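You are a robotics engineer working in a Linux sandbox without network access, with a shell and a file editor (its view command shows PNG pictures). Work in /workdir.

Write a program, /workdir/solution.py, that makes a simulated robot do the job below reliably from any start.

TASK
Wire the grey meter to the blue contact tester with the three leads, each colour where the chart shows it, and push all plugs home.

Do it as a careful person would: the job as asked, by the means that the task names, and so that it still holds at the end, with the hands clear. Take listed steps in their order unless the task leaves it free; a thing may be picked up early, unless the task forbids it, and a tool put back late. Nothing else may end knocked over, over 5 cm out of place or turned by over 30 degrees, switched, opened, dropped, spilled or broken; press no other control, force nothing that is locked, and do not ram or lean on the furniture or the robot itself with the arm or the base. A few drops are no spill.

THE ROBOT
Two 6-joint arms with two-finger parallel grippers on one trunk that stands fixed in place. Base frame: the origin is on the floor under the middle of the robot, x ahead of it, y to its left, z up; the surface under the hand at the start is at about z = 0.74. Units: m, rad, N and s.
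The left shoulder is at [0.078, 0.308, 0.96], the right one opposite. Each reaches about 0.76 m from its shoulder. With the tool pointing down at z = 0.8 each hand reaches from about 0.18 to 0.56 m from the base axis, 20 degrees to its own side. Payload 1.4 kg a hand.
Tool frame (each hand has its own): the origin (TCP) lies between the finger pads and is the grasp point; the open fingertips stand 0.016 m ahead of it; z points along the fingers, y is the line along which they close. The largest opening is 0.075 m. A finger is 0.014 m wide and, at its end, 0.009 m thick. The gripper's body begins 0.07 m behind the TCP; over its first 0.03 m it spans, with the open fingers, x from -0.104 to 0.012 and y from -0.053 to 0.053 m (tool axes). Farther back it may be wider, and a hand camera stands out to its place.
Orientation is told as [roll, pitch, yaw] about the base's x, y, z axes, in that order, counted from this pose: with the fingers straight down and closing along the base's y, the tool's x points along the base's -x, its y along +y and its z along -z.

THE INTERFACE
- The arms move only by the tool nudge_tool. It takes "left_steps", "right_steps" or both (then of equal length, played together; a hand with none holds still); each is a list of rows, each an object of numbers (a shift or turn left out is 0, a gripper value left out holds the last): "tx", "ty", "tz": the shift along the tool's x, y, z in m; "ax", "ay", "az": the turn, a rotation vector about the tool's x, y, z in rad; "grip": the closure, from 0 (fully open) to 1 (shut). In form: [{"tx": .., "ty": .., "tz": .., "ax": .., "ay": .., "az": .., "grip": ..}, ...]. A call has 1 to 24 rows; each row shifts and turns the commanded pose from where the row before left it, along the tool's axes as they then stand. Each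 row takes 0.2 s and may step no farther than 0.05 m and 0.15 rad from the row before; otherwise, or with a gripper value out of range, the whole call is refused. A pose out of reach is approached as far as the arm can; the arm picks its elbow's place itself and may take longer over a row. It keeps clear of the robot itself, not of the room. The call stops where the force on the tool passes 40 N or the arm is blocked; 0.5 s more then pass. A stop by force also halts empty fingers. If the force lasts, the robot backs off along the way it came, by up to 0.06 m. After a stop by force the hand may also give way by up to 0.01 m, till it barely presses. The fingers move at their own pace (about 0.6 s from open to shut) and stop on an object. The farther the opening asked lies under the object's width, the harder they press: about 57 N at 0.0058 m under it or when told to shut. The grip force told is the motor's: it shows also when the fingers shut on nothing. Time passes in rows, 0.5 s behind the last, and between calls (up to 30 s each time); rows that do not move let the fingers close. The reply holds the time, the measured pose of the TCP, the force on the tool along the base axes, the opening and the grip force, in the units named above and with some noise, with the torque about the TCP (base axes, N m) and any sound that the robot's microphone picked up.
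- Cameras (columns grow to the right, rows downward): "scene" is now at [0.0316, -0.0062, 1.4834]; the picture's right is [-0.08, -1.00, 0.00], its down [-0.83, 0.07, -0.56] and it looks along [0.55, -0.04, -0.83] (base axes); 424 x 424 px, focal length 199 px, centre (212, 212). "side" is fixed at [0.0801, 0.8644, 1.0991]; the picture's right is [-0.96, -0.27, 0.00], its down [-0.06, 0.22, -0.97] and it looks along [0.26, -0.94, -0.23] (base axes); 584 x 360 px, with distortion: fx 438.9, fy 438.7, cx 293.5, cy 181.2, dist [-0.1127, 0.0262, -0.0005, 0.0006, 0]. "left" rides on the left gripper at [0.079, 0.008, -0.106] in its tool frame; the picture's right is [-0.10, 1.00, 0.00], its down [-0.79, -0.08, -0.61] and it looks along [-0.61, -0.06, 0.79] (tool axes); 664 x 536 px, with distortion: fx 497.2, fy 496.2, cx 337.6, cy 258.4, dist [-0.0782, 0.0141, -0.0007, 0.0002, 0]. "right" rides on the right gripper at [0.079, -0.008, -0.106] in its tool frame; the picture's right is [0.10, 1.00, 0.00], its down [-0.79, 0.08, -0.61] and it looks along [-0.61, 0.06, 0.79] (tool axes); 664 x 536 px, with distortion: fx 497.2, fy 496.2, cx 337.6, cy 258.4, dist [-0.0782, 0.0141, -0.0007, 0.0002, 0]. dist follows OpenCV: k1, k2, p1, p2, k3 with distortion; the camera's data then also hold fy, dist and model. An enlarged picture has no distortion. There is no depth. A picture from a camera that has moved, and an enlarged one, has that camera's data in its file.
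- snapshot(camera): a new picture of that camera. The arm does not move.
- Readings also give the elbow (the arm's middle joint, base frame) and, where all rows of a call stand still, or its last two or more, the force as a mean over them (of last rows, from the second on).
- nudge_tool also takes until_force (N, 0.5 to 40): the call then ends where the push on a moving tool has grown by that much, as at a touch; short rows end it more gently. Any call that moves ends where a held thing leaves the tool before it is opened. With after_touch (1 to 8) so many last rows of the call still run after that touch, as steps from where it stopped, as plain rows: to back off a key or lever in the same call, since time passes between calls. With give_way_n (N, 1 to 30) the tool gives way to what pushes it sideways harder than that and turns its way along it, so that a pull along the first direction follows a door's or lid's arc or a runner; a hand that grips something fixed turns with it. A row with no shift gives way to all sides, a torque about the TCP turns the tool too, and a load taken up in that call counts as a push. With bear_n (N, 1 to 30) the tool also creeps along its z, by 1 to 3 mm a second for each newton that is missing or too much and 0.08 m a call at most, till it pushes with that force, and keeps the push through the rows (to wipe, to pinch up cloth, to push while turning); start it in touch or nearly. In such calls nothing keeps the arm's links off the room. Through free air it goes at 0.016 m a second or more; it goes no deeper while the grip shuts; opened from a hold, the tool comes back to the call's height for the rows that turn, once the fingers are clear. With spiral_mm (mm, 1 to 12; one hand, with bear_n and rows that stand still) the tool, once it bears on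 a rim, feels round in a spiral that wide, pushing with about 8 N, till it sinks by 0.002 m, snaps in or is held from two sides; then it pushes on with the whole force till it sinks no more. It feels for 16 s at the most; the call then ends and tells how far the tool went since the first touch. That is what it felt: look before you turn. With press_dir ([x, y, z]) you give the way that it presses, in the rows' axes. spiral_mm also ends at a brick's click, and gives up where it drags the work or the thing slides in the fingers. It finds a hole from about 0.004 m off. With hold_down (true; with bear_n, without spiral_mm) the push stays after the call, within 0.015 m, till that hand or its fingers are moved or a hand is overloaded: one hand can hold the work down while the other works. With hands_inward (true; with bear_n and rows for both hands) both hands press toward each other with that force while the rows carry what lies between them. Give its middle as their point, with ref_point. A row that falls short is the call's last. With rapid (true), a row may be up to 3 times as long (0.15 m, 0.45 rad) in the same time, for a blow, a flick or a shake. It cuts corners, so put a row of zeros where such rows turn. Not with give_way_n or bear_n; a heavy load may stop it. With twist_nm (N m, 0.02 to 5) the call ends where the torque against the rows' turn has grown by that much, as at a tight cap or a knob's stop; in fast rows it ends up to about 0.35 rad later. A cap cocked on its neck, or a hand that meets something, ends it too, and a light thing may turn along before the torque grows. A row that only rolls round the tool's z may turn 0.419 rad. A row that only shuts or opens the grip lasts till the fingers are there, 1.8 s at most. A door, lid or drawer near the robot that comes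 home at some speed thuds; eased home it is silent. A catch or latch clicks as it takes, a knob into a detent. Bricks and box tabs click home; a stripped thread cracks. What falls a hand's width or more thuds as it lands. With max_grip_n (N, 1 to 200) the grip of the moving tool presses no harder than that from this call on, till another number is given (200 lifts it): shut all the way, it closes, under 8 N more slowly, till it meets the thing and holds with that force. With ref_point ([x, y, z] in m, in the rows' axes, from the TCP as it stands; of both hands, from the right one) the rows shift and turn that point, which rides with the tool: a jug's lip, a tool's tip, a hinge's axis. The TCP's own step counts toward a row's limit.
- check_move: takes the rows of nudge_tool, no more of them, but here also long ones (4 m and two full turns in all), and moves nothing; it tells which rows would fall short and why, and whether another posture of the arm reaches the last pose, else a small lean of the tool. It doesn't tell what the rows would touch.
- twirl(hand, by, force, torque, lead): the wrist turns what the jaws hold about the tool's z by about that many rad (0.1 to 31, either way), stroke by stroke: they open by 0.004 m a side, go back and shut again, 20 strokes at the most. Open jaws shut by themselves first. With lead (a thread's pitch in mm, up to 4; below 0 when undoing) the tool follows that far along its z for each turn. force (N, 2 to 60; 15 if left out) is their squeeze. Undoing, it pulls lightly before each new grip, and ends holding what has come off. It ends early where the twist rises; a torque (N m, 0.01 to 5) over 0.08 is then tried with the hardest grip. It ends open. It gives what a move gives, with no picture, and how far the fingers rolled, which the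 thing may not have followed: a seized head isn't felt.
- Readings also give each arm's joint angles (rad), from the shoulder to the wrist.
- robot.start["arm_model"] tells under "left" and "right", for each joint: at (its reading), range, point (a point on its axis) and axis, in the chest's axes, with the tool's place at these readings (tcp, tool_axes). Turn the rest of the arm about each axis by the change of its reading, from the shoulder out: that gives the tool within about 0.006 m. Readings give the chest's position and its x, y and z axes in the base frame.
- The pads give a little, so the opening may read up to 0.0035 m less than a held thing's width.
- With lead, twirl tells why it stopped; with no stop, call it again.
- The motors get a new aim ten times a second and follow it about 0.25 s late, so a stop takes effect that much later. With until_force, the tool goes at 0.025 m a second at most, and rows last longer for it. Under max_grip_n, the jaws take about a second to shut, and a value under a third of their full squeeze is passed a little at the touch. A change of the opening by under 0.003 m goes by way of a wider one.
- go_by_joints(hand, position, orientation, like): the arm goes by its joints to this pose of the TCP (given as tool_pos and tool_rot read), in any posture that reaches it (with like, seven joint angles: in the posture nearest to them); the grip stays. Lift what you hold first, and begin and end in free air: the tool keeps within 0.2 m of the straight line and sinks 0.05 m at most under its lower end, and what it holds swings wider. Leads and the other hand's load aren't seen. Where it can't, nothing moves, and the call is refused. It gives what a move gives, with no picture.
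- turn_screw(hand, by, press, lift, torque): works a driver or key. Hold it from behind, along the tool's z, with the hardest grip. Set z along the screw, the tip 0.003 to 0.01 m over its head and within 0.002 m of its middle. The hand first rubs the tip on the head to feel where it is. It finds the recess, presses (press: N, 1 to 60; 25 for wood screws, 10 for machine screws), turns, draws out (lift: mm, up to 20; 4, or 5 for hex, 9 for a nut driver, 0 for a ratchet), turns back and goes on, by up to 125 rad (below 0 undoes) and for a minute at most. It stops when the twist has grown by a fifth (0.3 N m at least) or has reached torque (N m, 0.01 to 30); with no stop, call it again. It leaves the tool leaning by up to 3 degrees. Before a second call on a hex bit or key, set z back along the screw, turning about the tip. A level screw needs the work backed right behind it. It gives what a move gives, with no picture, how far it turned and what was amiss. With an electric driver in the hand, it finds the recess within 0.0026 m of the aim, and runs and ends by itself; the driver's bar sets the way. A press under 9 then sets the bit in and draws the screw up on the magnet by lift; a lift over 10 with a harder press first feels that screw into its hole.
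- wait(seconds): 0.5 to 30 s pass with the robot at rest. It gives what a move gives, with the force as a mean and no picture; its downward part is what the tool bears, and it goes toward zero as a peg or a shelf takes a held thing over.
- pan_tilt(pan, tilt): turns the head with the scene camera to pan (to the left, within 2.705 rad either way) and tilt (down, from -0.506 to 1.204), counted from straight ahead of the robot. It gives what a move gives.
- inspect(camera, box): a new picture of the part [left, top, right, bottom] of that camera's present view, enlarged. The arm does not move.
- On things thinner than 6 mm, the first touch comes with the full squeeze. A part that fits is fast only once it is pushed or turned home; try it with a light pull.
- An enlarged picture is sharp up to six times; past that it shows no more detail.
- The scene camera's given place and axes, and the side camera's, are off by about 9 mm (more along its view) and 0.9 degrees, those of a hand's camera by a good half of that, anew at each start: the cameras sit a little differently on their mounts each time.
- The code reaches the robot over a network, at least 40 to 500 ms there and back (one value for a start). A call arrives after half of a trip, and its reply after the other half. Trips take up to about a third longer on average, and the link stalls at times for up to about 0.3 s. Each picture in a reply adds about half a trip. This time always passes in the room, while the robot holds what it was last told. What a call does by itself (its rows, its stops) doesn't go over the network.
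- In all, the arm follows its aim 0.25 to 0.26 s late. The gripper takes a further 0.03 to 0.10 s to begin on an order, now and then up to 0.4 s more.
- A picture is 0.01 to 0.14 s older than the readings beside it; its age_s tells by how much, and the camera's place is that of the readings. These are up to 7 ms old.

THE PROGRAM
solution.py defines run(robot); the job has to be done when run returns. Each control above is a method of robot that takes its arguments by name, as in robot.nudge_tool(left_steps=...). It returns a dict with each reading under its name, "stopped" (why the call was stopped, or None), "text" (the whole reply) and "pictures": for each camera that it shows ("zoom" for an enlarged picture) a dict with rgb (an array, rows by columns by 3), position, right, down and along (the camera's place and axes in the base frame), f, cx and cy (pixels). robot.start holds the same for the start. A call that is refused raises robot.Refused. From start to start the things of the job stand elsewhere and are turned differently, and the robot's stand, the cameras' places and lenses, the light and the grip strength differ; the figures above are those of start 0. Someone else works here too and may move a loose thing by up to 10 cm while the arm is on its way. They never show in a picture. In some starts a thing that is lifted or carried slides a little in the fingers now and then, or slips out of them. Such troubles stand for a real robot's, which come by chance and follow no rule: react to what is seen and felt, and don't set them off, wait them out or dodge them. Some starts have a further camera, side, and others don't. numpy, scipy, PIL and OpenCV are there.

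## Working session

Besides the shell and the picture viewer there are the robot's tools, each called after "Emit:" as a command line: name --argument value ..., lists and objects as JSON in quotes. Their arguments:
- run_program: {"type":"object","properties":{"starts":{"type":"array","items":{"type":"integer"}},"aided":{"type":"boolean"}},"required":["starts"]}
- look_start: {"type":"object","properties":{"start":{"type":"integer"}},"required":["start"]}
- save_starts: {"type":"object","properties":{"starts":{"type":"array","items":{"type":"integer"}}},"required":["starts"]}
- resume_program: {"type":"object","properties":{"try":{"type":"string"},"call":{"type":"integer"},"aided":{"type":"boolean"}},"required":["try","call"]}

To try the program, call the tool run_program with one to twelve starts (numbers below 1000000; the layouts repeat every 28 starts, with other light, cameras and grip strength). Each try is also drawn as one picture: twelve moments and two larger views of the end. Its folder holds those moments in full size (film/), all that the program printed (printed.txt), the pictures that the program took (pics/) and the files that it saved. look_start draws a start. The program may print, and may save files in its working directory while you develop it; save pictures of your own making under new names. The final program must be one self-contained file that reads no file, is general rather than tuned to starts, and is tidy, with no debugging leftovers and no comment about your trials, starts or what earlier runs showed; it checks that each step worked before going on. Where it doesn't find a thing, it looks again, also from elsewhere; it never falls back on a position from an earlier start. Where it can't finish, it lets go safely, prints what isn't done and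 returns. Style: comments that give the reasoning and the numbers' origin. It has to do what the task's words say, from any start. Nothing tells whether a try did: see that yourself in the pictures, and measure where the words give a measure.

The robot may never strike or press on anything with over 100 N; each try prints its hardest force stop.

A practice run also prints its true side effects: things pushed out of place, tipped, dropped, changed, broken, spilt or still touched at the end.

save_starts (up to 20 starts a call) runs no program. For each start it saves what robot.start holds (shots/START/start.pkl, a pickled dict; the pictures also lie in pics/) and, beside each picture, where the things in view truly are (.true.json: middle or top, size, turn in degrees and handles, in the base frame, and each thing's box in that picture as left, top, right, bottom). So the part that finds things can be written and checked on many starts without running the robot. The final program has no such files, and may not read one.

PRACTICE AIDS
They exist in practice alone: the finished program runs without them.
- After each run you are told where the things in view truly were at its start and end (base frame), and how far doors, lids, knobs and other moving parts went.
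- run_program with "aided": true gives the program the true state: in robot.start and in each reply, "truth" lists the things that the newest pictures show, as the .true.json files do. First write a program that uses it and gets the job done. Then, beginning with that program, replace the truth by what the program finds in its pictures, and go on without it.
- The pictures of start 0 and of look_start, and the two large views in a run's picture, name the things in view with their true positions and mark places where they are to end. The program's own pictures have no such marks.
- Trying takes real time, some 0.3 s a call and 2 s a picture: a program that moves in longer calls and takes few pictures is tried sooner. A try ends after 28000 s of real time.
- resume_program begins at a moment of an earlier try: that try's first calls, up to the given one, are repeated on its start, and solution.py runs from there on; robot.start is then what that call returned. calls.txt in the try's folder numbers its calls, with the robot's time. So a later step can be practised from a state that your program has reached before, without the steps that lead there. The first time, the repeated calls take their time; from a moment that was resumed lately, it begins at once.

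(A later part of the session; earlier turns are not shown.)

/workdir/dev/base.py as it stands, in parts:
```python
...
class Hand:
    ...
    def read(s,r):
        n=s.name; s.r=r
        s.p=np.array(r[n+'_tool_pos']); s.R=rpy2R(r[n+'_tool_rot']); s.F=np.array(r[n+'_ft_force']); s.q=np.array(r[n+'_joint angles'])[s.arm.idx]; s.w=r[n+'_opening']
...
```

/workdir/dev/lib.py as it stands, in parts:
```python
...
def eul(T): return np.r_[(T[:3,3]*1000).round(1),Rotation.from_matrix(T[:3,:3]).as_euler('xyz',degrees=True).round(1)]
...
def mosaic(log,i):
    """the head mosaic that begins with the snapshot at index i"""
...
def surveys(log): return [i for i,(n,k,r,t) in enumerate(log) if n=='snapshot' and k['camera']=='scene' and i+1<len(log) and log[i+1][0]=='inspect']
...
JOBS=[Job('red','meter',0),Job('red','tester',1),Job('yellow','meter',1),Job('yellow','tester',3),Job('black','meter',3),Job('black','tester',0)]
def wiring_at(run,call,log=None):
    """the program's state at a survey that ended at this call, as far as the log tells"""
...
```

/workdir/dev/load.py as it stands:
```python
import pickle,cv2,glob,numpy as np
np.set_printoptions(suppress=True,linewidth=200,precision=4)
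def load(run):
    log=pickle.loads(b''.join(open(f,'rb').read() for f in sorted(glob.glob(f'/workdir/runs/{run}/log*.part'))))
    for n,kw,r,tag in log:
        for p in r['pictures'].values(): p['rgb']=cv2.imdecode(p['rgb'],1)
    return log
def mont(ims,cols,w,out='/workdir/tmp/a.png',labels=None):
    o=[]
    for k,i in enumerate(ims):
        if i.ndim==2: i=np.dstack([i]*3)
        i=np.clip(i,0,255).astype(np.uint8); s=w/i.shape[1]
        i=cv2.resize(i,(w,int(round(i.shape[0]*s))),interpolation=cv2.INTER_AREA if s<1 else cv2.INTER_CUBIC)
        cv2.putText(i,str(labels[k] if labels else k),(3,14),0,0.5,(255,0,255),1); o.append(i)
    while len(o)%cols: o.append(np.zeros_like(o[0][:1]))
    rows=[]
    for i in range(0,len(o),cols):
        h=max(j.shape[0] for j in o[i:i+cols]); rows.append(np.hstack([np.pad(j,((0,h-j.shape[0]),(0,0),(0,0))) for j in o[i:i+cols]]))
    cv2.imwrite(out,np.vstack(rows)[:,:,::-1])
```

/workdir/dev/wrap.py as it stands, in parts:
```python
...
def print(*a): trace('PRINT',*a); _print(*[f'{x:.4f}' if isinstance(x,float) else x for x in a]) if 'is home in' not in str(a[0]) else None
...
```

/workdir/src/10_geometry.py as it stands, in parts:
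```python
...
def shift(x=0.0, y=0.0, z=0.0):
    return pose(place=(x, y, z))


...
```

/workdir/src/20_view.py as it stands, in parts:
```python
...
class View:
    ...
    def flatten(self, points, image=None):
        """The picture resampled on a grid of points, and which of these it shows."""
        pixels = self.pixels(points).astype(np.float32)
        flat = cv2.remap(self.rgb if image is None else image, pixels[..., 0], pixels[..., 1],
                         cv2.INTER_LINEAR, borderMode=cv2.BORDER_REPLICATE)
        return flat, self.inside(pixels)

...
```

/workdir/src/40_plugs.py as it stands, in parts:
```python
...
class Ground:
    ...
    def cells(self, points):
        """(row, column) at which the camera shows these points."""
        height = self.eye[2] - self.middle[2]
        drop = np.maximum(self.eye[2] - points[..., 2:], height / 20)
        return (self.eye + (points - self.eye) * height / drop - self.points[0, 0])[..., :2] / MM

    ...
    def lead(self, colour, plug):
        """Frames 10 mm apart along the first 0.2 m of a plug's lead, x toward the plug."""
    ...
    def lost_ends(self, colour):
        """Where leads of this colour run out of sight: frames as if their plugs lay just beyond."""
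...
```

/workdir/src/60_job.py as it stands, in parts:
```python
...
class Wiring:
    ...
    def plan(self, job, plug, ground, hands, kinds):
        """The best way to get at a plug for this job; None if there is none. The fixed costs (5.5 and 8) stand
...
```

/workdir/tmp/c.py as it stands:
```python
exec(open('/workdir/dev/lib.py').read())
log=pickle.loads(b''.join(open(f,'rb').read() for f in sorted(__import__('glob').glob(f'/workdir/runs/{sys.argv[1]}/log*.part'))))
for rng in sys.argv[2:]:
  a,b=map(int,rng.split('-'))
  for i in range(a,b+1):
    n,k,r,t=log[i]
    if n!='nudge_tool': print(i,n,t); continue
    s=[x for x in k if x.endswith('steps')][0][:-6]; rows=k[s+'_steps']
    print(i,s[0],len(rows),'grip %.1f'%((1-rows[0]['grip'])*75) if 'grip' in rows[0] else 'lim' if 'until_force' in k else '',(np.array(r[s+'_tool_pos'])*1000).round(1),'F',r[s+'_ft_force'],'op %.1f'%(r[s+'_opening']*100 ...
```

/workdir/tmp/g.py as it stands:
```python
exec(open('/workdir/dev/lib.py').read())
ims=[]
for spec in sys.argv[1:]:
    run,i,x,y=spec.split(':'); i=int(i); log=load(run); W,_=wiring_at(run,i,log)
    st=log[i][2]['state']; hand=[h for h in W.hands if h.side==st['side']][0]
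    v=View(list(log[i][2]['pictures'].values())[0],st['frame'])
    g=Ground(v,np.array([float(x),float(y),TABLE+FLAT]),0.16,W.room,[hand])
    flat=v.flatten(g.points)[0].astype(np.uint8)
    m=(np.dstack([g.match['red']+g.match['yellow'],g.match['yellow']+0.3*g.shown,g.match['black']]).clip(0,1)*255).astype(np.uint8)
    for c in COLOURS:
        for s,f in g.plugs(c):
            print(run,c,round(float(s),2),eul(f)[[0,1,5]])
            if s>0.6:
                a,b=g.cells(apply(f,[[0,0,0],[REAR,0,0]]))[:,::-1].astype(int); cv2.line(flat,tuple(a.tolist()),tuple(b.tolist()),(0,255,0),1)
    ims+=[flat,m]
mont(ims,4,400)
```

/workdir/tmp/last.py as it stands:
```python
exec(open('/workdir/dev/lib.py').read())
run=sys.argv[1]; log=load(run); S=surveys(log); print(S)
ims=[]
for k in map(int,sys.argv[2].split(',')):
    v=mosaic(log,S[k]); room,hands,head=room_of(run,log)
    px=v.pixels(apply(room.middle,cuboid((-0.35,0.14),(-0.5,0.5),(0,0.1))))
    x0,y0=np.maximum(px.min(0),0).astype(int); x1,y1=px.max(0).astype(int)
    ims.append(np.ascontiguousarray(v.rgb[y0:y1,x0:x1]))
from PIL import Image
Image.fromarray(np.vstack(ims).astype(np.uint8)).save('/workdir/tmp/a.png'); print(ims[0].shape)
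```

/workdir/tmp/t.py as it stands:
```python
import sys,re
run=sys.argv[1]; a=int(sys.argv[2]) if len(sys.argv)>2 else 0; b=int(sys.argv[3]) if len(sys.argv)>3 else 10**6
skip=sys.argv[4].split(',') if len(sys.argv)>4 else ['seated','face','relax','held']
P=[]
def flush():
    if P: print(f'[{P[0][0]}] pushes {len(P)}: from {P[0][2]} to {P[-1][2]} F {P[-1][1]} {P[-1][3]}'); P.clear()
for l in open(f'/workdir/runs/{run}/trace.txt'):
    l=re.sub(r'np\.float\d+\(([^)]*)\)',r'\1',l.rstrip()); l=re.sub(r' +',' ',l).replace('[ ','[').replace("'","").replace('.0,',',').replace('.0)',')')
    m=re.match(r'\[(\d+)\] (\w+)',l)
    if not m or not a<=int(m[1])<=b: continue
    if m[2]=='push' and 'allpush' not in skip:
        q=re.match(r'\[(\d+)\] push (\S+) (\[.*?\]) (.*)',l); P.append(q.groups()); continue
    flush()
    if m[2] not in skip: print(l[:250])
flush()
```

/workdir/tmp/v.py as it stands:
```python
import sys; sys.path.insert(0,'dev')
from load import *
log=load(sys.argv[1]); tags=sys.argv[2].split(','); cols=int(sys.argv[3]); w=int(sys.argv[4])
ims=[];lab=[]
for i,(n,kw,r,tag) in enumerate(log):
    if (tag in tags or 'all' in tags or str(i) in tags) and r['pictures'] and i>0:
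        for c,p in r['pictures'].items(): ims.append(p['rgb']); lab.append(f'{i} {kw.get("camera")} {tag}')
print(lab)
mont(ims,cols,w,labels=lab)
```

```bash
cd /workdir && S=seated,face,held,see,anchor,mount,line,seek,EXC,relax,stays,regrip; python3 tmp/t.py 026_start188 0 9999 $S | grep -v pushes | cut -c1-200 | awk 'NR<=14 || !/search .* \[\]/' | head -80; python3 tmp/last.py 026_start216 2,-1; cp tmp/a.png tmp/b.png; python3 tmp/last.py 026_start188 -1; python3 -c "
from PIL import Image
a=Image.open('tmp/a.png'); b=Image.open('tmp/b.png'); c=Image.new('RGB',(max(a.width,b.width),a.height+b.height)); c.paste(b,(0,0)); c.paste(a,(0,b.height)); c.resize((c.width*2//3,c.height*2//3)).save('tmp/a.png')"
```

```text
[6] wall 0.2723101 -0.39
[20] loose [(black, 0.8, 479, -187, -50), (red, 0.91, 723, -239, -50), (red, 0.89, 266, -598, -50), (yellow, 0.94, 265, -450, -30), (yellow, 0.86, 555, -57, -30)]
[23] search [0.2 -0.5 0.7] []
[26] search [0.1 -0.5 0.7] []
[30] search [0.2 -0.6 0.7] []
[33] search [0.7 -0.3 0.7] []
[33] JOB (black, meter, 3) right [479. -187.1 746.7 0. 0. -50. ] plug 0.89
[38] plan plug 0.89 0.00 [-34.2 0. 9.6 180. 45. 180. ] slide 0.00 0.00 0.00
[48] grip 0.60 12.10 [-0.7 0.4 5.3]
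[74] PRINT The black plug is home in the meters socket 4.
[81] loose [(red, 0.91, 723, -239, -50), (red, 0.88, 263, -602, -60), (yellow, 0.92, 265, -450, -30), (yellow, 0.86, 554, -57, -30)]
[81] JOB (yellow, meter, 1) right [554.2 -57.2 746.7 0. 0. -30. ] plug 0.89
[85] plan plug 0.89 0.00 [-34.2 0. 9.6 180. 45. 180. ] slide 0.00 0.00 0.00
[100] grip -0.18 11.80 [0.3 1.1 4. ]
[131] PRINT The yellow plug is home in the meters socket 2.
[137] loose [(red, 0.91, 723, -239, -50), (red, 0.87, 263, -602, -60), (yellow, 0.91, 264, -450, -30)]
[139] JOB (red, meter, 0) right [723. -239.1 746.7 0. 0. -50. ] plug 4.15
[146] plan carry 10.37 40.00 [-36.3 0. 9.6 180. 45. 180. ] slide 0.00 0.00 0.00
[164] grip -0.10 11.80 [0.6 0.8 2.1]
[190] loose [(red, 0.93, 580, -144, -50), (red, 0.92, 266, -599, -50), (yellow, 0.9, 265, -451, -30)]
[190] JOB (red, meter, 0) right [580. -144.1 746.7 0. 0. -50. ] plug 1.28
[195] plan plug 1.60 0.00 [-34.2 0. 9.6 180. 45. 180. ] slide 0.00 0.00 0.00
[215] grip 0.98 11.80 [-3.1 -1.1 4.3]
[242] PRINT The red plug is home in the meters socket 1.
[248] loose [(red, 0.92, 267, -596, -40), (yellow, 0.87, 264, -451, -30)]
[248] JOB (yellow, tester, 3) right [264.2 -451.2 746.7 0. 0. -30. ] carry 9.52
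[254] plan plug 6.45 40.00 [-32. 0. 10.6 180. 17. 180. ] slide 0.00 0.00 0.00
[263] grip -0.22 12.20 [-0.1 0.2 4.6]
[269] covered 0.30
[269] PRINT Trying again: another lead lies between the fingers with the yellow plug.
[286] loose [(red, 0.84, 269, -594, -30), (yellow, 0.89, 280, -429, 10)]
[286] JOB (yellow, tester, 3) right [280. -429.4 746.7 0. 0. 10. ] drag 9.70
[299] STOP stopped in row 1 (right hand): the held thing left the tool; the commanded pose is now the measured one [-0.5 0.5 1.5]
[299] drag 2.23 3.30 [225.6 -442.1 754.8 180. 0. -150. ] [212. -479.6 764.8 180. 0. -150. ] 2.55
[309] loose [(red, 0.87, 269, -594, -30), (yellow, 0.88, 267, -460, 20)]
[309] JOB (yellow, tester, 3) right [267.3 -460. 746.7 0. 0. 20. ] drag 8.74
[312] PRINT Trying again: there is no room to draw the yellow lead.
[316] loose [(red, 0.86, 269, -594, -30), (yellow, 0.88, 266, -461, 20)]
[316] JOB (yellow, tester, 3) right [266.3 -461. 746.7 0. 0. 20. ] carry 10.93
[323] plan carry 9.92 10.00 [-24.8 0. 9.6 180. 45. 180. ] slide 0.00 0.00 0.00
[336] grip -0.47 12.00 [-1.2 -1.6 2.1]
[343] STOP stopped in row 2 (right hand): the force on the tool changed by as much as was asked; the commanded pose now lies on the rows line, as far along as the tool got [0.5 0.8 -0.7]
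[353] loose [(red, 0.87, 269, -595, -30), (yellow, 0.8, 359, -312, 0)]
[353] JOB (yellow, tester, 3) right [359.2 -312. 746.7 0. 0. 0. ] plug 3.08
[358] plan plug 2.40 0.00 [-32. 0. 10.6 180. 17. 180. ] slide 0.00 0.00 0.00
[369] grip -1.55 11.80 [-1.4 0.2 7.4]
[416] PRINT The yellow plug is home in the testers socket 4.
[422] loose [(red, 0.87, 269, -595, -30)]
[424] JOB (red, tester, 1) right [269.2 -595.2 746.7 0. 0. -30. ] drag 9.18
[437] drag 2.14 3.20 [195.6 -561.1 755.1 180. 45. 160. ] [158.1 -547.4 765.1 180. 45. 160. ] 0.98
[447] loose [(red, 0.96, 237, -576, -20)]
[447] JOB (red, tester, 1) right [237.3 -575.9 746.7 0. 0. -20. ] plug 1.66
[452] plan plug 1.66 0.00 [-34.5 0. 10.1 180. 40. 180. ] slide 0.00 0.00 0.00
[460] grip 0.89 12.00 [-0.3 1. 3.1]
[488] PRINT The red plug is home in the testers socket 2.
[494] loose []
[496] JOB (black, tester, 0) right [165.7 -337. 746.7 0. 0. 180. ] drag 8.87
[514] drag -3.23 3.30 [238.4 -335.1 755.6 -180. -8. -170. ] [376.2 -310.8 765.6 -180. -8. -170. ] 0.67
[522] loose []
[522] JOB (black, tester, 0) right [176.3 -345.3 746.7 0. 0. -140. ] drag 11.72
[540] drag -3.83 2.60 [284.4 -293.2 755.6 -180. -8. -160. ] [312.2 -135.6 765.6 -180. -8. -160. ] 0.02
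[542] STOP stopped in row 16 (right hand): the force on the tool changed by as much as was asked; the commanded pose now lies on the rows line, as far along as the tool got [1.4 -0.5 0.2]
[543] STOP stopped in row 4 (right hand): the force on the tool changed by as much as was asked; the commanded pose now lies on the rows line, as far along as the tool got [2.1 -2.3 0.2]
[543] PRINT Trying again: something holds the right hand.
[546] OFF [-17.5 -7.9 -1.1 0.3 -1.3 1.8] [-0.1 0.7 -1.8]
[550] loose []
[754] PRINT Not done: the black plug is not home in the testers socket 1.
[4, 7, 18, 91, 150, 215, 292, 324, 381]
(710, 1183, 3)
[4, 7, 18, 79, 135, 188, 246, 284, 307, 314, 351, 420, 445, 492, 520, 548]
(385, 1027, 3)
```

View /workdir/tmp/a.png

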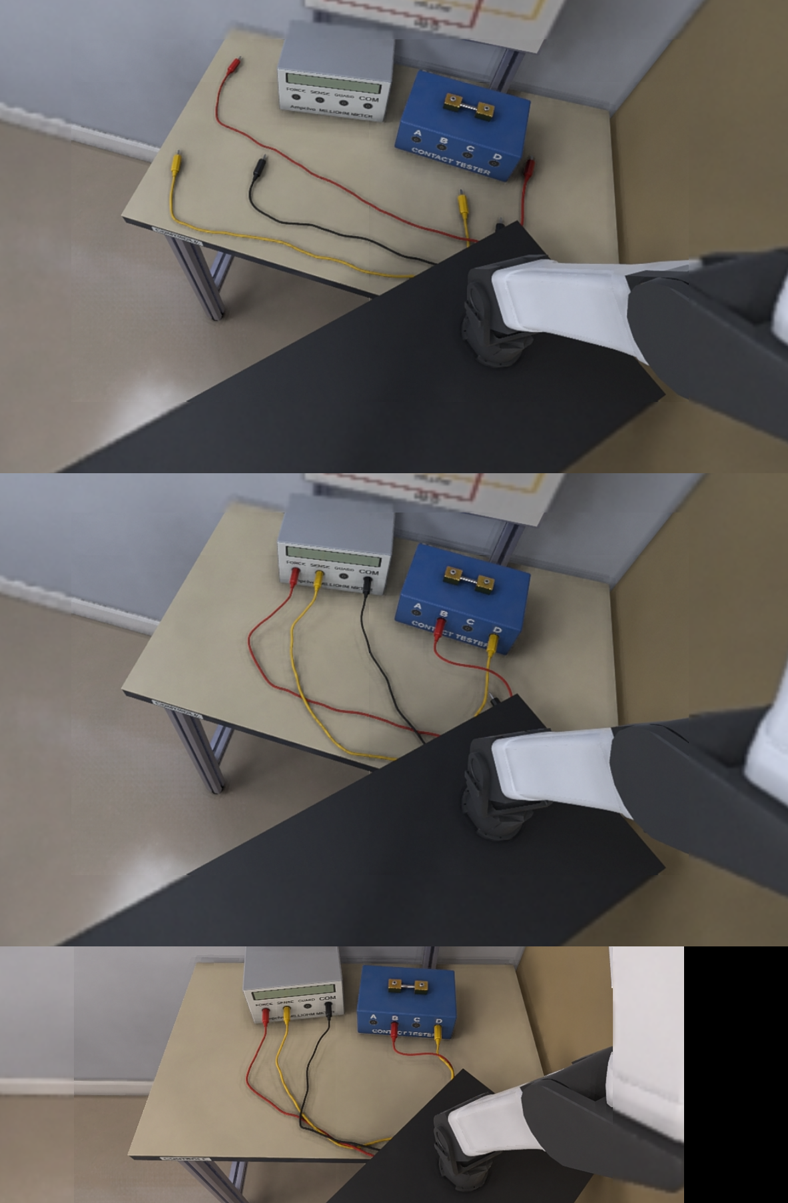

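```bash
cd /workdir && python3 tmp/v.py 026_start216 25,27,31,34,389 3 400; cp tmp/a.png tmp/b.png; python3 tmp/v.py 026_start188 23,26,30 3 400; python3 -c "
from PIL import Image
a=Image.open('tmp/a.png'); b=Image.open('tmp/b.png'); c=Image.new('RGB',(max(a.width,b.width),a.height+b.height)); c.paste(b,(0,0)); c.paste(a,(0,b.height)); c.save('tmp/c.png')"; python3 tmp/g.py 026_start216:25:0.18:-0.47 026_start216:27:0.12:-0.5 026_start188:23:0.18:-0.47 026_start188:26:0.12:-0.5
```

```text
['25 right search', '27 right search', '31 right search', '34 right search', '389 right search']
['23 right search', '26 right search', '30 right search']
026_start216 red 0.9 [ 254.3 -598.1  -50. ]
026_start216 red 0.87 [ 241.3 -591.1  -50. ]
026_start216 red 0.53 [ 214.8 -552.4  120. ]
026_start216 black 0.53 [ 175.3 -472.1  -50. ]
026_start188 red 0.86 [ 255.3 -599.1  -50. ]
026_start188 red 0.9 [ 243.3 -595.1  -50. ]
026_start188 black 0.65 [ 276.3 -580.1  -50. ]
026_start188 black 0.57 [ 246.8 -540.4  120. ]
026_start188 black 0.56 [ 177.1 -472.3  -40. ]
```

View /workdir/tmp/c.png

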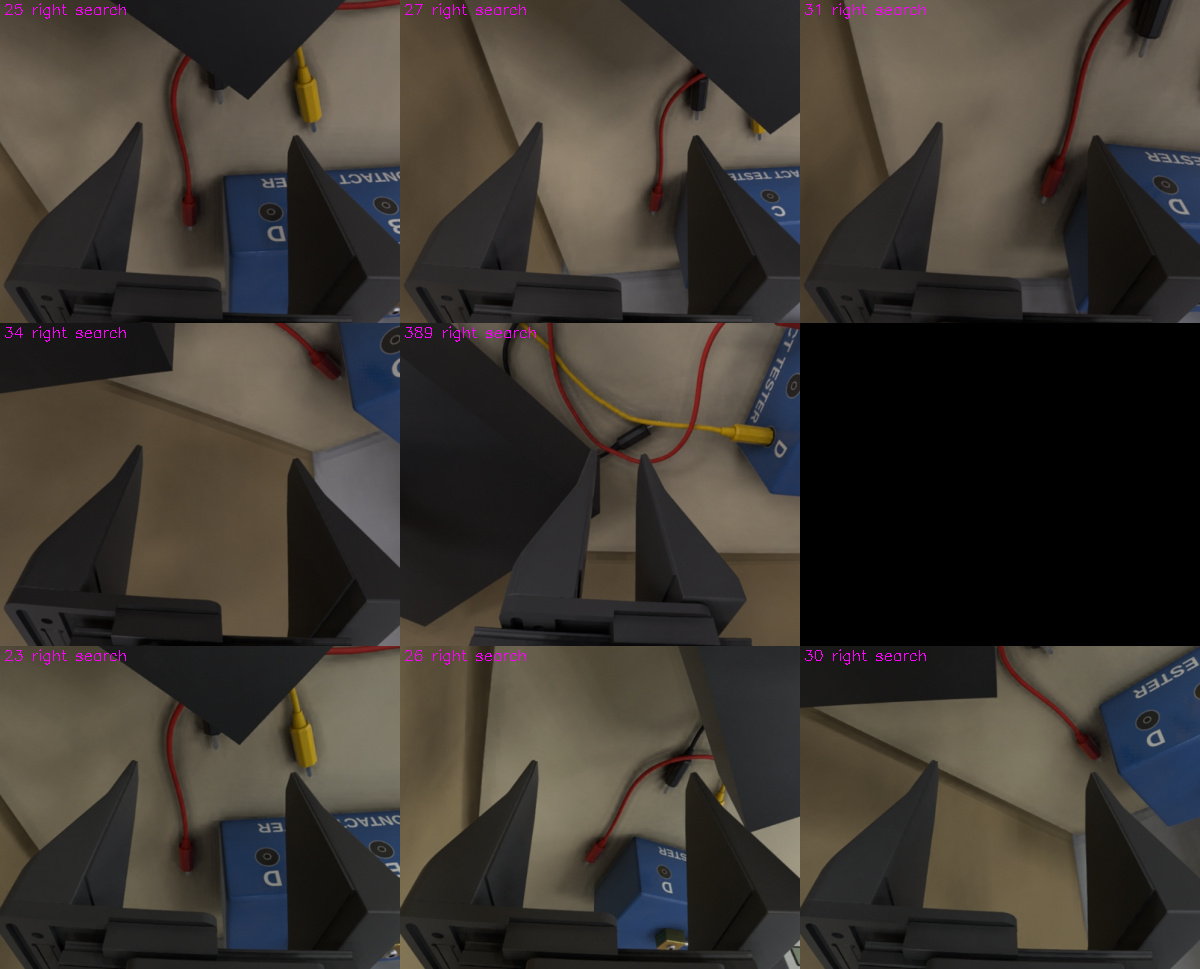

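View /workdir/tmp/a.png

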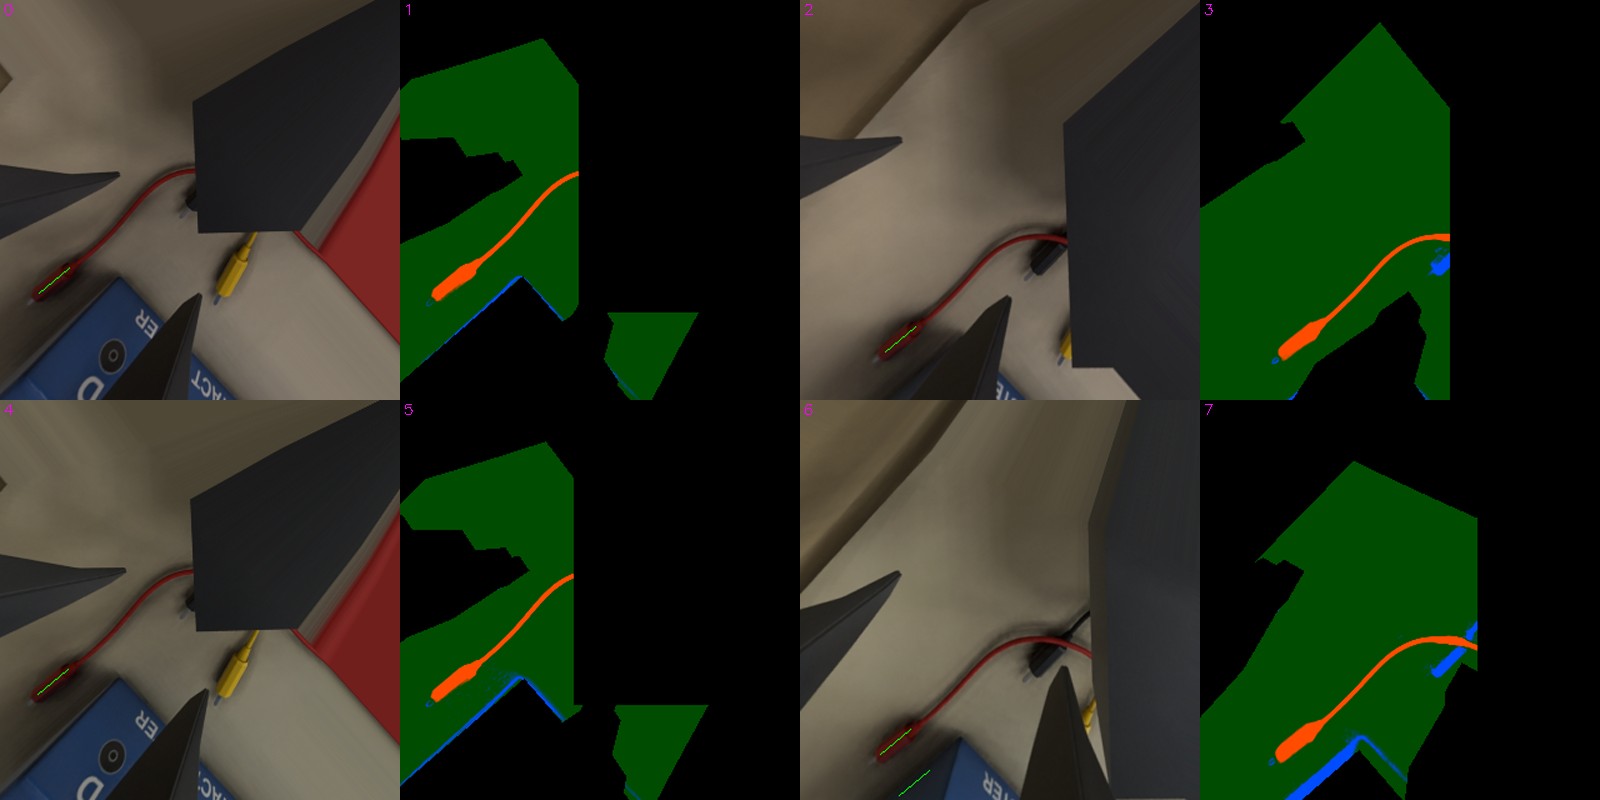

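```bash
cd /workdir && cat > tmp/e.py <<'E'
exec(open('/workdir/dev/lib.py').read())
ims=[]
for run,call in (('026_start216',22),('026_start216',385),('026_start188',20),('026_start188',494),('026_start188',522),('026_start188',550)):
    log=load(run); W,_=wiring_at(run,call,log); hand=W.hands[0]; room=W.room; g=W.ground
    i=max(s for s in surveys(log) if s<=call); v=mosaic(log,i); v.frame=shift(*-W.head_error)@v.frame
    flat=v.flatten(g.points)[0].astype(np.uint8)
    m=(np.dstack([g.match['red']+g.match['yellow'],g.match['yellow']+0.3*g.shown,g.match['black']]).clip(0,1)*255).astype(np.uint8)
    for end in g.lost_ends('black'):
        L=g.lead('black',end); plan=W.plan(JOBS[5],end,g,[hand],('drag',))
        print(run,call,eul(end)[[0,1,5]],len(L),plan and round(plan.cost,1))
        for f in [end]+L: cv2.circle(flat,tuple(g.cells(f[:3,3])[::-1].astype(int).tolist()),2,(0,255,0),1)
    c=g.cells(np.array([0.3,-0.35,0.745])).astype(int); sl=np.s_[c[0]-200:c[0]+200,c[1]-250:c[1]+250]
    ims+=[np.ascontiguousarray(flat[sl][::-1,::-1]),np.ascontiguousarray(m[sl][::-1,::-1])]
mont(ims,4,420)
E
python3 tmp/e.py
```

```text
026_start216 22 [ 181.1 -357.6 -130. ] 19 8.8
026_start216 22 [ 340.  -483.2   20. ] 7 14.4
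026_start216 22 [ 362.4 -469.8 -110. ] 4 None
026_start216 22 [ 322.4 -504.8 -110. ] 9 None
026_start216 22 [ 319.  -501.2   20. ] 4 None
026_start216 22 [ 395.  -435.2   20. ] 15 None
026_start216 385 [ 478.8 -395.6  -40. ] 19 9.3
026_start188 20 [ 181.3 -360.4 -130. ] 19 8.7
026_start188 20 [ 438.3 -441.6  140. ] 8 None
026_start188 20 [ 458.3 -464.6  140. ] 5 None
026_start188 20 [ 548.  -559.4  -50. ] 10 None
026_start188 494 [ 167.3 -347.1 -170. ] 19 9.0
026_start188 494 [ 482.2 -388.5  -30. ] 19 9.4
026_start188 522 [ 177.3 -348.3 -140. ] 19 8.7
026_start188 522 [ 453.7 -407.   -90. ] 19 9.1
026_start188 550 [ 458.8 -401.3  -80. ] 18 8.8
026_start188 550 [ 176.3 -280.3 -140. ] 1 None
```

View /workdir/tmp/a.png

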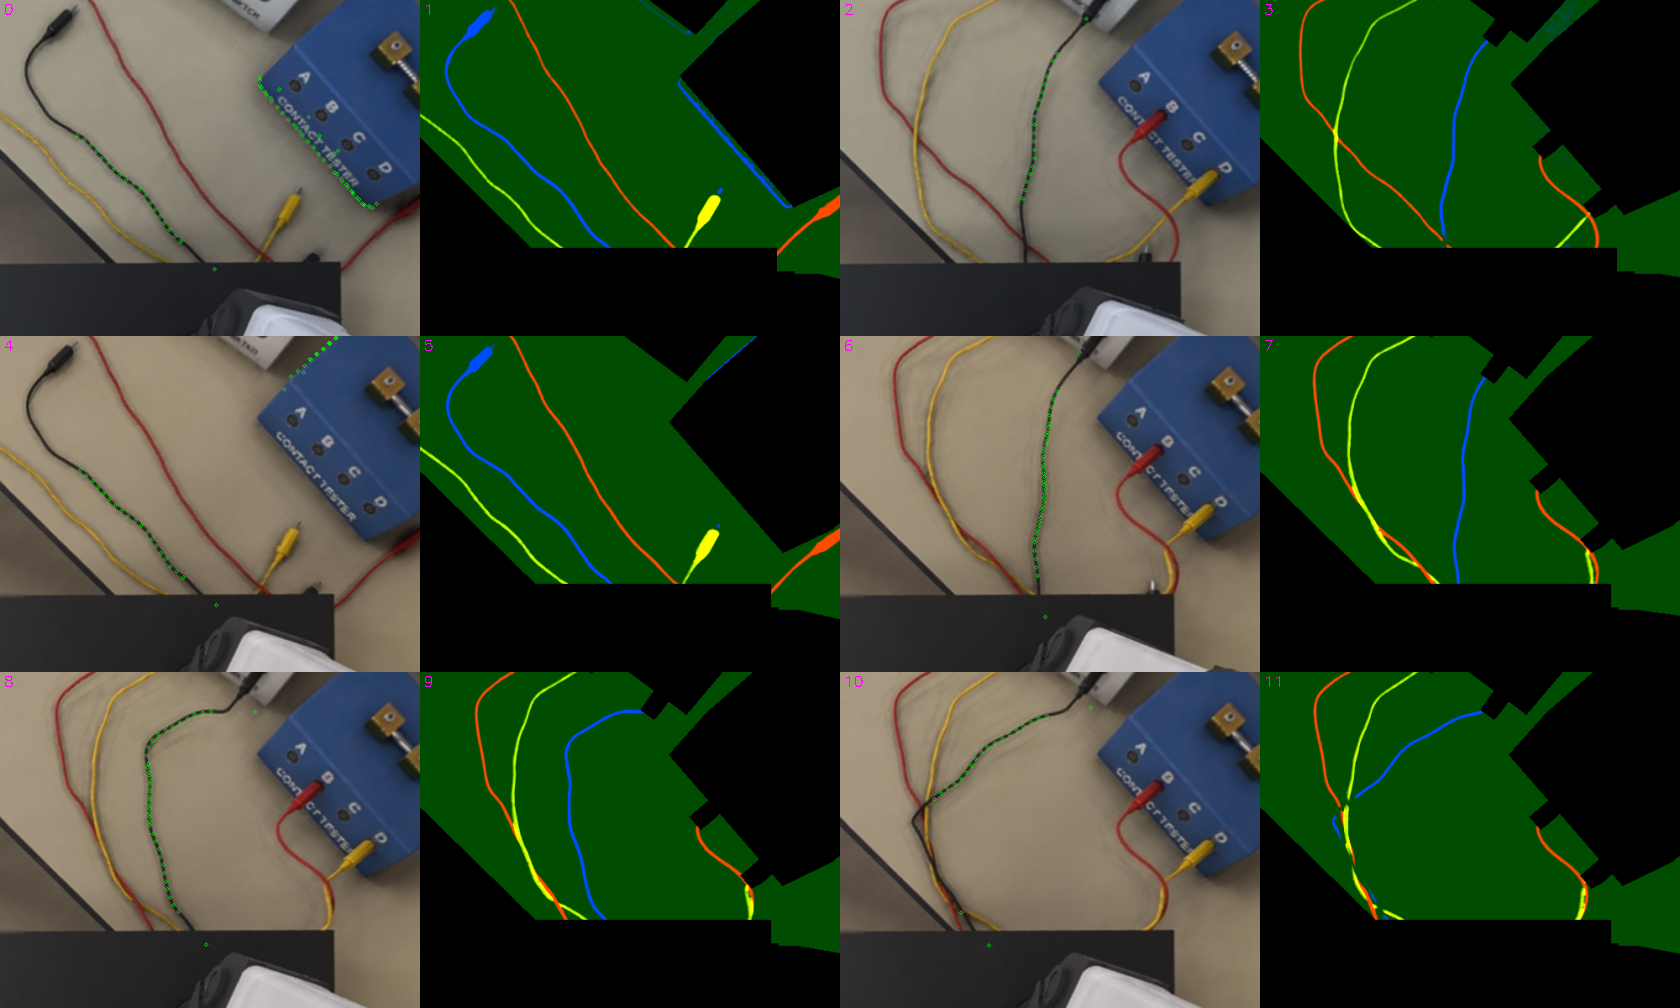

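```bash
cd /workdir && S=seated,face,see,anchor,mount,line,seek,EXC,relax,stays,regrip; python3 tmp/t.py 026_start176 0 9999 $S | grep -v "pushes\|held" | cut -c1-190 | head -90
```

```text
[6] wall 0.24233486 -0.38
[21] loose [(black, 0.96, 332, 374, 60), (black, 0.78, 686, 168, 60), (red, 0.88, 627, 113, 40), (red, 0.83, 217, 541, 40), (yellow, 0.96, 710, 115, 50), (yellow, 0.9, 309, 415, 50)]
[21] JOB (black, meter, 3) left [331.5 374.2 746.7 0. 0. 60. ] plug 0.89
[26] plan plug 0.89 0.00 [-34.2 0. 9.6 180. 45. 180. ] slide 0.00 0.00 0.00
[36] grip -0.08 11.80 [-0.6 0.1 1.9]
[65] PRINT The black plug is home in the meters socket 4.
[72] loose [(black, 0.85, 685, 169, 80), (red, 0.93, 627, 113, 40), (red, 0.83, 217, 541, 40), (yellow, 0.96, 710, 115, 50), (yellow, 0.9, 310, 416, 50)]
[72] JOB (yellow, meter, 1) left [309.6 415.7 746.7 0. 0. 50. ] plug 2.52
[77] plan plug 2.28 10.00 [-34.2 0. 9.6 180. 45. 180. ] slide 0.00 0.00 0.00
[87] grip -0.42 12.00 [0.3 -0.5 0.1]
[116] PRINT The yellow plug is home in the meters socket 2.
[124] loose [(black, 0.84, 686, 171, 80), (red, 0.93, 628, 114, 40), (red, 0.83, 217, 541, 40), (yellow, 0.95, 710, 115, 50)]
[124] JOB (red, tester, 1) left [628.4 114. 746.7 0. 0. 40. ] plug 1.33
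[128] plan plug 1.81 0.00 [-33. 0. 9.6 180. 45. 180. ] slide 29.00 0.00 8.75
[144] grip 0.81 12.30 [-3.3 1.9 2.2]
[173] PRINT The red plug is home in the testers socket 2.
[180] loose [(black, 0.9, 661, 147, 80), (red, 0.83, 217, 541, 40), (yellow, 0.96, 710, 115, 50)]
[180] JOB (red, meter, 0) left [217.4 541. 746.7 0. 0. 40. ] plug 3.56
[188] plan plug 4.14 -30.00 [-34.2 0. 9.6 180. 45. 180. ] slide 0.00 0.00 0.00
[195] grip 1.71 12.00 [-1.1 0.4 0.9]
[199] PRINT Trying again: the left hand has lost its hold.
[206] loose [(black, 0.89, 661, 147, 80), (red, 0.97, 303, 413, -40), (yellow, 0.95, 710, 115, 50)]
[206] JOB (red, meter, 0) left [303.4 413.3 746.7 0. 0. -40. ] drag 8.52
[223] drag -3.81 3.60 [250.3 460.5 754.8 180. 0. -40. ] [214. 477.4 764.8 180. 0. -40. ] 0.32
[232] loose [(black, 0.89, 661, 147, 80), (red, 0.93, 273, 433, -30), (yellow, 0.95, 710, 115, 50)]
[232] JOB (red, meter, 0) left [272.9 433.4 746.7 0. 0. -30. ] plug 2.79
[238] plan plug 1.93 0.00 [-34.2 0. 9.6 180. 45. 180. ] slide 0.00 0.00 0.00
[246] grip 3.16 12.00 [-0.5 0. 3.3]
[248] covered 0.21
[248] PRINT Trying again: another lead lies between the fingers with the red plug.
[269] loose [(black, 0.89, 661, 146, 80), (red, 0.95, 277, 433, -30), (yellow, 0.95, 710, 115, 50)]
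[269] JOB (red, meter, 0) left [276.9 433.4 746.7 0. 0. -30. ] carry 7.07
[274] plan carry 7.59 -10.00 [-24.8 0. 9.6 180. 45. 180. ] slide 0.00 0.00 0.00
[283] grip 2.35 11.90 [-0.2 1.2 1.3]
[290] STOP stopped in row 2 (left hand): the force on the tool passed its limit at 40 N (the readings are from after the stop); the commanded pose is now the measured one [0.2 -0.7 -0.6]
[290] PRINT Trying again: the left arm was stopped (stopped in row 2 (left hand): the force on the tool passed its limit at 40 N (the readings are from after the stop); the commanded pose is
[294] STOP stopped in row 2 (left hand): the force on the tool passed its limit at 40 N (the readings are from after the stop); the commanded pose is now the measured one [0.3 -0.7 -0.8]
[294] PRINT Laying the plug down did not work: the left arm was stopped (stopped in row 2 (left hand): the force on the tool passed its limit at 40 N (the readings are from after the stop); 
[314] loose [(black, 0.88, 662, 148, 80), (red, 0.97, 280, 433, -40), (yellow, 0.95, 711, 116, 50)]
[314] JOB (black, tester, 0) left [661.8 147.9 746.7 0. 0. 80. ] plug 4.93
[320] plan carry 10.53 -50.00 [-24.8 0. 9.6 180. 45. 180. ] slide 0.00 0.00 0.00
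[338] grip 0.84 11.80 [-4.4 2.2 3. ]
[371] loose [(black, 0.88, 578, 163, 80), (red, 0.95, 280, 433, -40), (yellow, 0.96, 710, 115, 50)]
[371] JOB (black, tester, 0) left [577.8 162.9 746.7 0. 0. 80. ] plug 3.25
[377] plan plug 3.80 -30.00 [-33. 0. 9.6 180. 45. 180. ] slide 0.00 0.00 0.00
[390] grip 0.85 11.70 [-2.6 0.8 4.1]
[425] PRINT The black plug is home in the testers socket 1.
[432] loose [(red, 0.96, 281, 432, -40), (yellow, 0.96, 710, 115, 50)]
[432] JOB (red, meter, 0) left [281.4 432.3 746.7 0. 0. -40. ] carry 10.75
[437] plan carry 10.60 0.00 [-16.5 0. 10.1 180. -8. -0. ] slide 0.00 0.00 0.00
[442] grip 2.79 12.70 [-0.6 -1.3 1.2]
[460] loose [(red, 0.91, 262, 412, 90), (yellow, 0.95, 711, 116, 50)]
[460] JOB (red, meter, 0) left [262.3 412.1 746.7 0. 0. 90. ] drag 8.92
[483] drag -8.58 3.20 [273.7 331.6 755.6 -180. -8. 120. ] [284.1 293. 765.6 -180. -8. 120. ] 0.23
[493] loose [(red, 0.96, 255, 372, 110), (yellow, 0.91, 712, 116, 50)]
[493] JOB (red, meter, 0) left [255.3 372.3 746.7 0. 0. 110. ] plug 3.17
[497] PRINT Trying again: the hands camera does not show the red plug.
[502] loose [(red, 0.96, 254, 373, 110), (yellow, 0.91, 712, 116, 50)]
[502] JOB (red, meter, 0) left [254.3 373.3 746.7 0. 0. 110. ] carry 5.55
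[508] PRINT Trying again: the hands camera does not show the red plug.
[513] loose [(red, 0.97, 254, 373, 110), (yellow, 0.91, 712, 116, 50)]
[513] JOB (red, meter, 0) left [254.3 373.3 746.7 0. 0. 110. ] plug 5.93
[518] PRINT Trying again: the hands camera does not show the red plug.
[523] loose [(red, 0.96, 254, 373, 110), (yellow, 0.91, 712, 116, 50)]
[523] JOB (red, meter, 0) left [254.3 373.3 746.7 0. 0. 110. ] carry 8.52
[529] plan plug 8.48 -10.00 [-34.2 0. 9.6 180. 45. 180. ] slide 0.00 0.00 0.00
[531] plan carry 8.58 0.00 [-21.8 0. 10.6 180. 30. 180. ] slide 0.00 0.00 0.00
[540] grip 1.83 12.00 [0.5 -0.3 1.3]
[556] loose [(red, 0.9, 407, 244, 50), (yellow, 0.91, 712, 116, 50)]
[556] JOB (red, meter, 0) left [406.6 243.7 746.7 0. 0. 50. ] plug 1.29
[561] plan plug 1.22 0.00 [-34.2 0. 9.6 180. 45. 180. ] slide 19.00 0.00 0.00
[575] grip -3.42 11.60 [-0.8 0.7 0.6]
[611] PRINT The red plug is home in the meters socket 1.
[619] loose [(yellow, 0.91, 712, 116, 50)]
[619] JOB (yellow, tester, 3) left [711.6 115.7 746.7 0. 0. 50. ] drag 9.55
[631] drag 4.53 3.50 [571.3 41.4 756.1 -180. 30. 140. ] [525.4 80. 766.1 -180. 30. 140. ] 0.25
[640] loose [(yellow, 0.96, 689, 106, 30)]
[640] JOB (yellow, tester, 3) left [688.9 105.9 746.7 0. 0. 30. ] plug 2.59
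[644] plan plug 2.70 -10.00 [-33. 0. 9.6 180. 45. 180. ] slide 0.00 0.00 0.00
[658] grip 0.01 11.70 [-4.7 1.4 3.4]
[691] PRINT The yellow plug is home in the testers socket 4.
[698] loose []
```

```bash
cd /workdir && python3 tmp/c.py 026_start176 195-201 283-296; python3 tmp/v.py 026_start176 197,238,248,274,497,508,518,529 4 400; python3 tmp/t.py 026_start176 493 529 x | grep see | awk '{print $1,$(NF)}' | tr '\n' ' '; python3 tmp/t.py 026_start176 497 497 x | head -8
```

```text
195 l 1 grip 0.0 [173.9 548.9 767. ] F [-1.1, 0.4, 0.9] op 12.0 56.5  
196 l 4 lim [171.2 548.9 811.3] F [0.5, -0.2, -1.5] op 12.0 56.0  
197 inspect check_held
198 l 4 lim [168.8 549.7 899.2] F [0.4, 0.4, -0.4] op 12.0 55.7  
199 l 17 lim [281.4 406.5 893.5] F [-1.9, 1.0, -1.2] op 0.0 43.4 stopped in row 17 (left hand): the held thing left the tool; the comma 
200 l 1 grip 25.8 [281.2 406.7 893.5] F [-0.5, -0.1, -0.2] op 25.7 0.0  
201 l 3  [281.3 407.3 927.7] F [0.3, -0.1, -1.4] op 25.7 0.0  
283 l 1 grip 0.0 [243.5 472.6 756.7] F [-0.2, 1.2, 1.3] op 11.9 56.1  
284 l 4 lim [244.  472.2 802. ] F [-0.1, 1.0, -0.8] op 11.9 55.8  
285 l 4 lim [244.7 474.4 888.2] F [-0.4, 0.0, -1.2] op 11.9 56.1  
286 l 24 lim [255.2 425.3 873.9] F [1.2, 0.6, 0.3] op 11.9 55.9  
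287 l 4 lim [277.4 420.2 887.5] F [-1.5, 0.5, 0.2] op 11.9 55.8  
288 l 5 lim [277.8 420.7 790.1] F [-0.5, -0.8, 1.1] op 11.9 56.4  
289 l 3  [278.5 421.7 769.5] F [1.3, 0.0, 1.2] op 11.9 55.7  
290 l 2 lim [280.6 424.6 764.5] F [0.2, -0.7, -0.6] op 11.9 55.8 stopped in row 2 (left hand): the force on the tool passed its limit a 
291 l 2 lim [279.5 424.  807.5] F [-1.4, -0.5, 1.3] op 11.9 55.8  
292 l 1 lim [277.  420.5 790.2] F [0.6, -0.6, -0.3] op 11.9 56.6  
293 l 3  [278.8 420.  768.1] F [-0.6, 0.1, 0.8] op 11.9 55.8  
294 l 2 lim [281.1 423.2 764.4] F [0.3, -0.7, -0.8] op 11.9 56.1 stopped in row 2 (left hand): the force on the tool passed its limit a 
295 l 5 lim [279.8 423.  887.5] F [-0.1, -0.7, -1.8] op 11.9 55.8  
296 l 24 lim [229.7 455.9 871.6] F [0.1, 2.2, -0.2] op 11.9 55.9  
['197 left check_held', '238 left see_plug', '248 left check_held', '274 left see_plug', '497 left see_plug', '508 left see_plug', '518 left see_plug', '529 left see_plug']
[495] 0.75 [497] 0.23 [497] 0.29 [497] 0.29 [497] 0.25 [497] 0.24 [497] 0.25 [497] 0.35 [497] 0.33 [497] 0.37 [497] 0.32 [497] 0.41 [497] 0.27 [497] 0.27 [497] 0.41 [497] 0.25 [497] 0.25 [497] 0.22 [497] 0.29 [497] 0.28 [497] 0.25 [497] 0.26 [497] 0.30 [497] 0.29 [497] 0.26 [497] 0.16 [497] 0.27 [497] 0.29 [497] 0.29 [497] 0.26 [497] 0.23 [505] 0.82 [508] 0.23 [508] 0.31 [508] 0.24 [508] 0.28 [508] 0.29 [508] 0.24 [508] 0.38 [508] 0.27 [508] 0.26 [508] 0.38 [508] 0.38 [508] 0.23 [508] 0.25 [508] 0.25 [508] 0.27 [508] 0.22 [508] 0.21 [508] 0.21 [508] 0.28 [508] 0.31 [508] 0.28 [508] 0.18 [508] 0.25 [508] 0.23 [508] 0.20 [508] 0.24 [508] 0.22 [516] 0.75 [518] 0.23 [518] 0.23 [518] 0.22 [518] 0.27 [518] 0.27 [518] 0.24 [518] 0.25 [518] 0.32 [518] 0.30 [518] 0.12 [518] 0.27 [518] 0.14 [518] 0.22 [518] 0.36 [518] 0.23 [518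] 0.25 [518] 0.21 [518] 0.24 [518] 0.29 [518] 0.27 [518] 0.27 [518] 0.27 [518] 0.27 [518] 0.25 [518] 0.28 [518] 0.27 [518] 0.28 [518] 0.19 [518] 0.17 [518] 0.19 [526] 0.82 [529] 0.24 [529] 0.29 [529] 0.26 [529] 0.24 [529] 0.29 [529] 0.24 [529] 0.47 [529] 0.55 [529] 0.27 [529] 0.41 [529] 0.27 [529] 0.28 [529] 0.39 [529] 0.44 [529] 0.23 [529] 0.25 [529] 0.25 [529] 0.25 [529] 0.23 [529] 0.24 [529] 0.23 [529] 0.24 [529] 0.28 [529] 0.28 [529] 0.20 [529] 0.18 [529] 0.19 [529] 0.22 [529] 0.23 [529] 0.22 [497] see red [257.5 350.8 747.5 0.6 9. 108.4] 0.23
[497] see red [249.2 381.7 736.9 -3.2 0.6 119. ] 0.29
[497] see red [257. 354.2 746.7 -6. 7.6 108.6] 0.29
[497] see red [258.7 342.9 750.3 5.1 5.7 110.6] 0.25
[497] see red [258.8 342.8 750.3 5.6 5.8 110.4] 0.24
[497] see red [259.1 340.7 751.1 5.7 5.3 109.5] 0.25
[497] see red [254.7 381.2 738. 4.1 10.3 98.1] 0.35
[497] see red [257.5 358.4 745.4 2.9 8.8 95.8] 0.33
```

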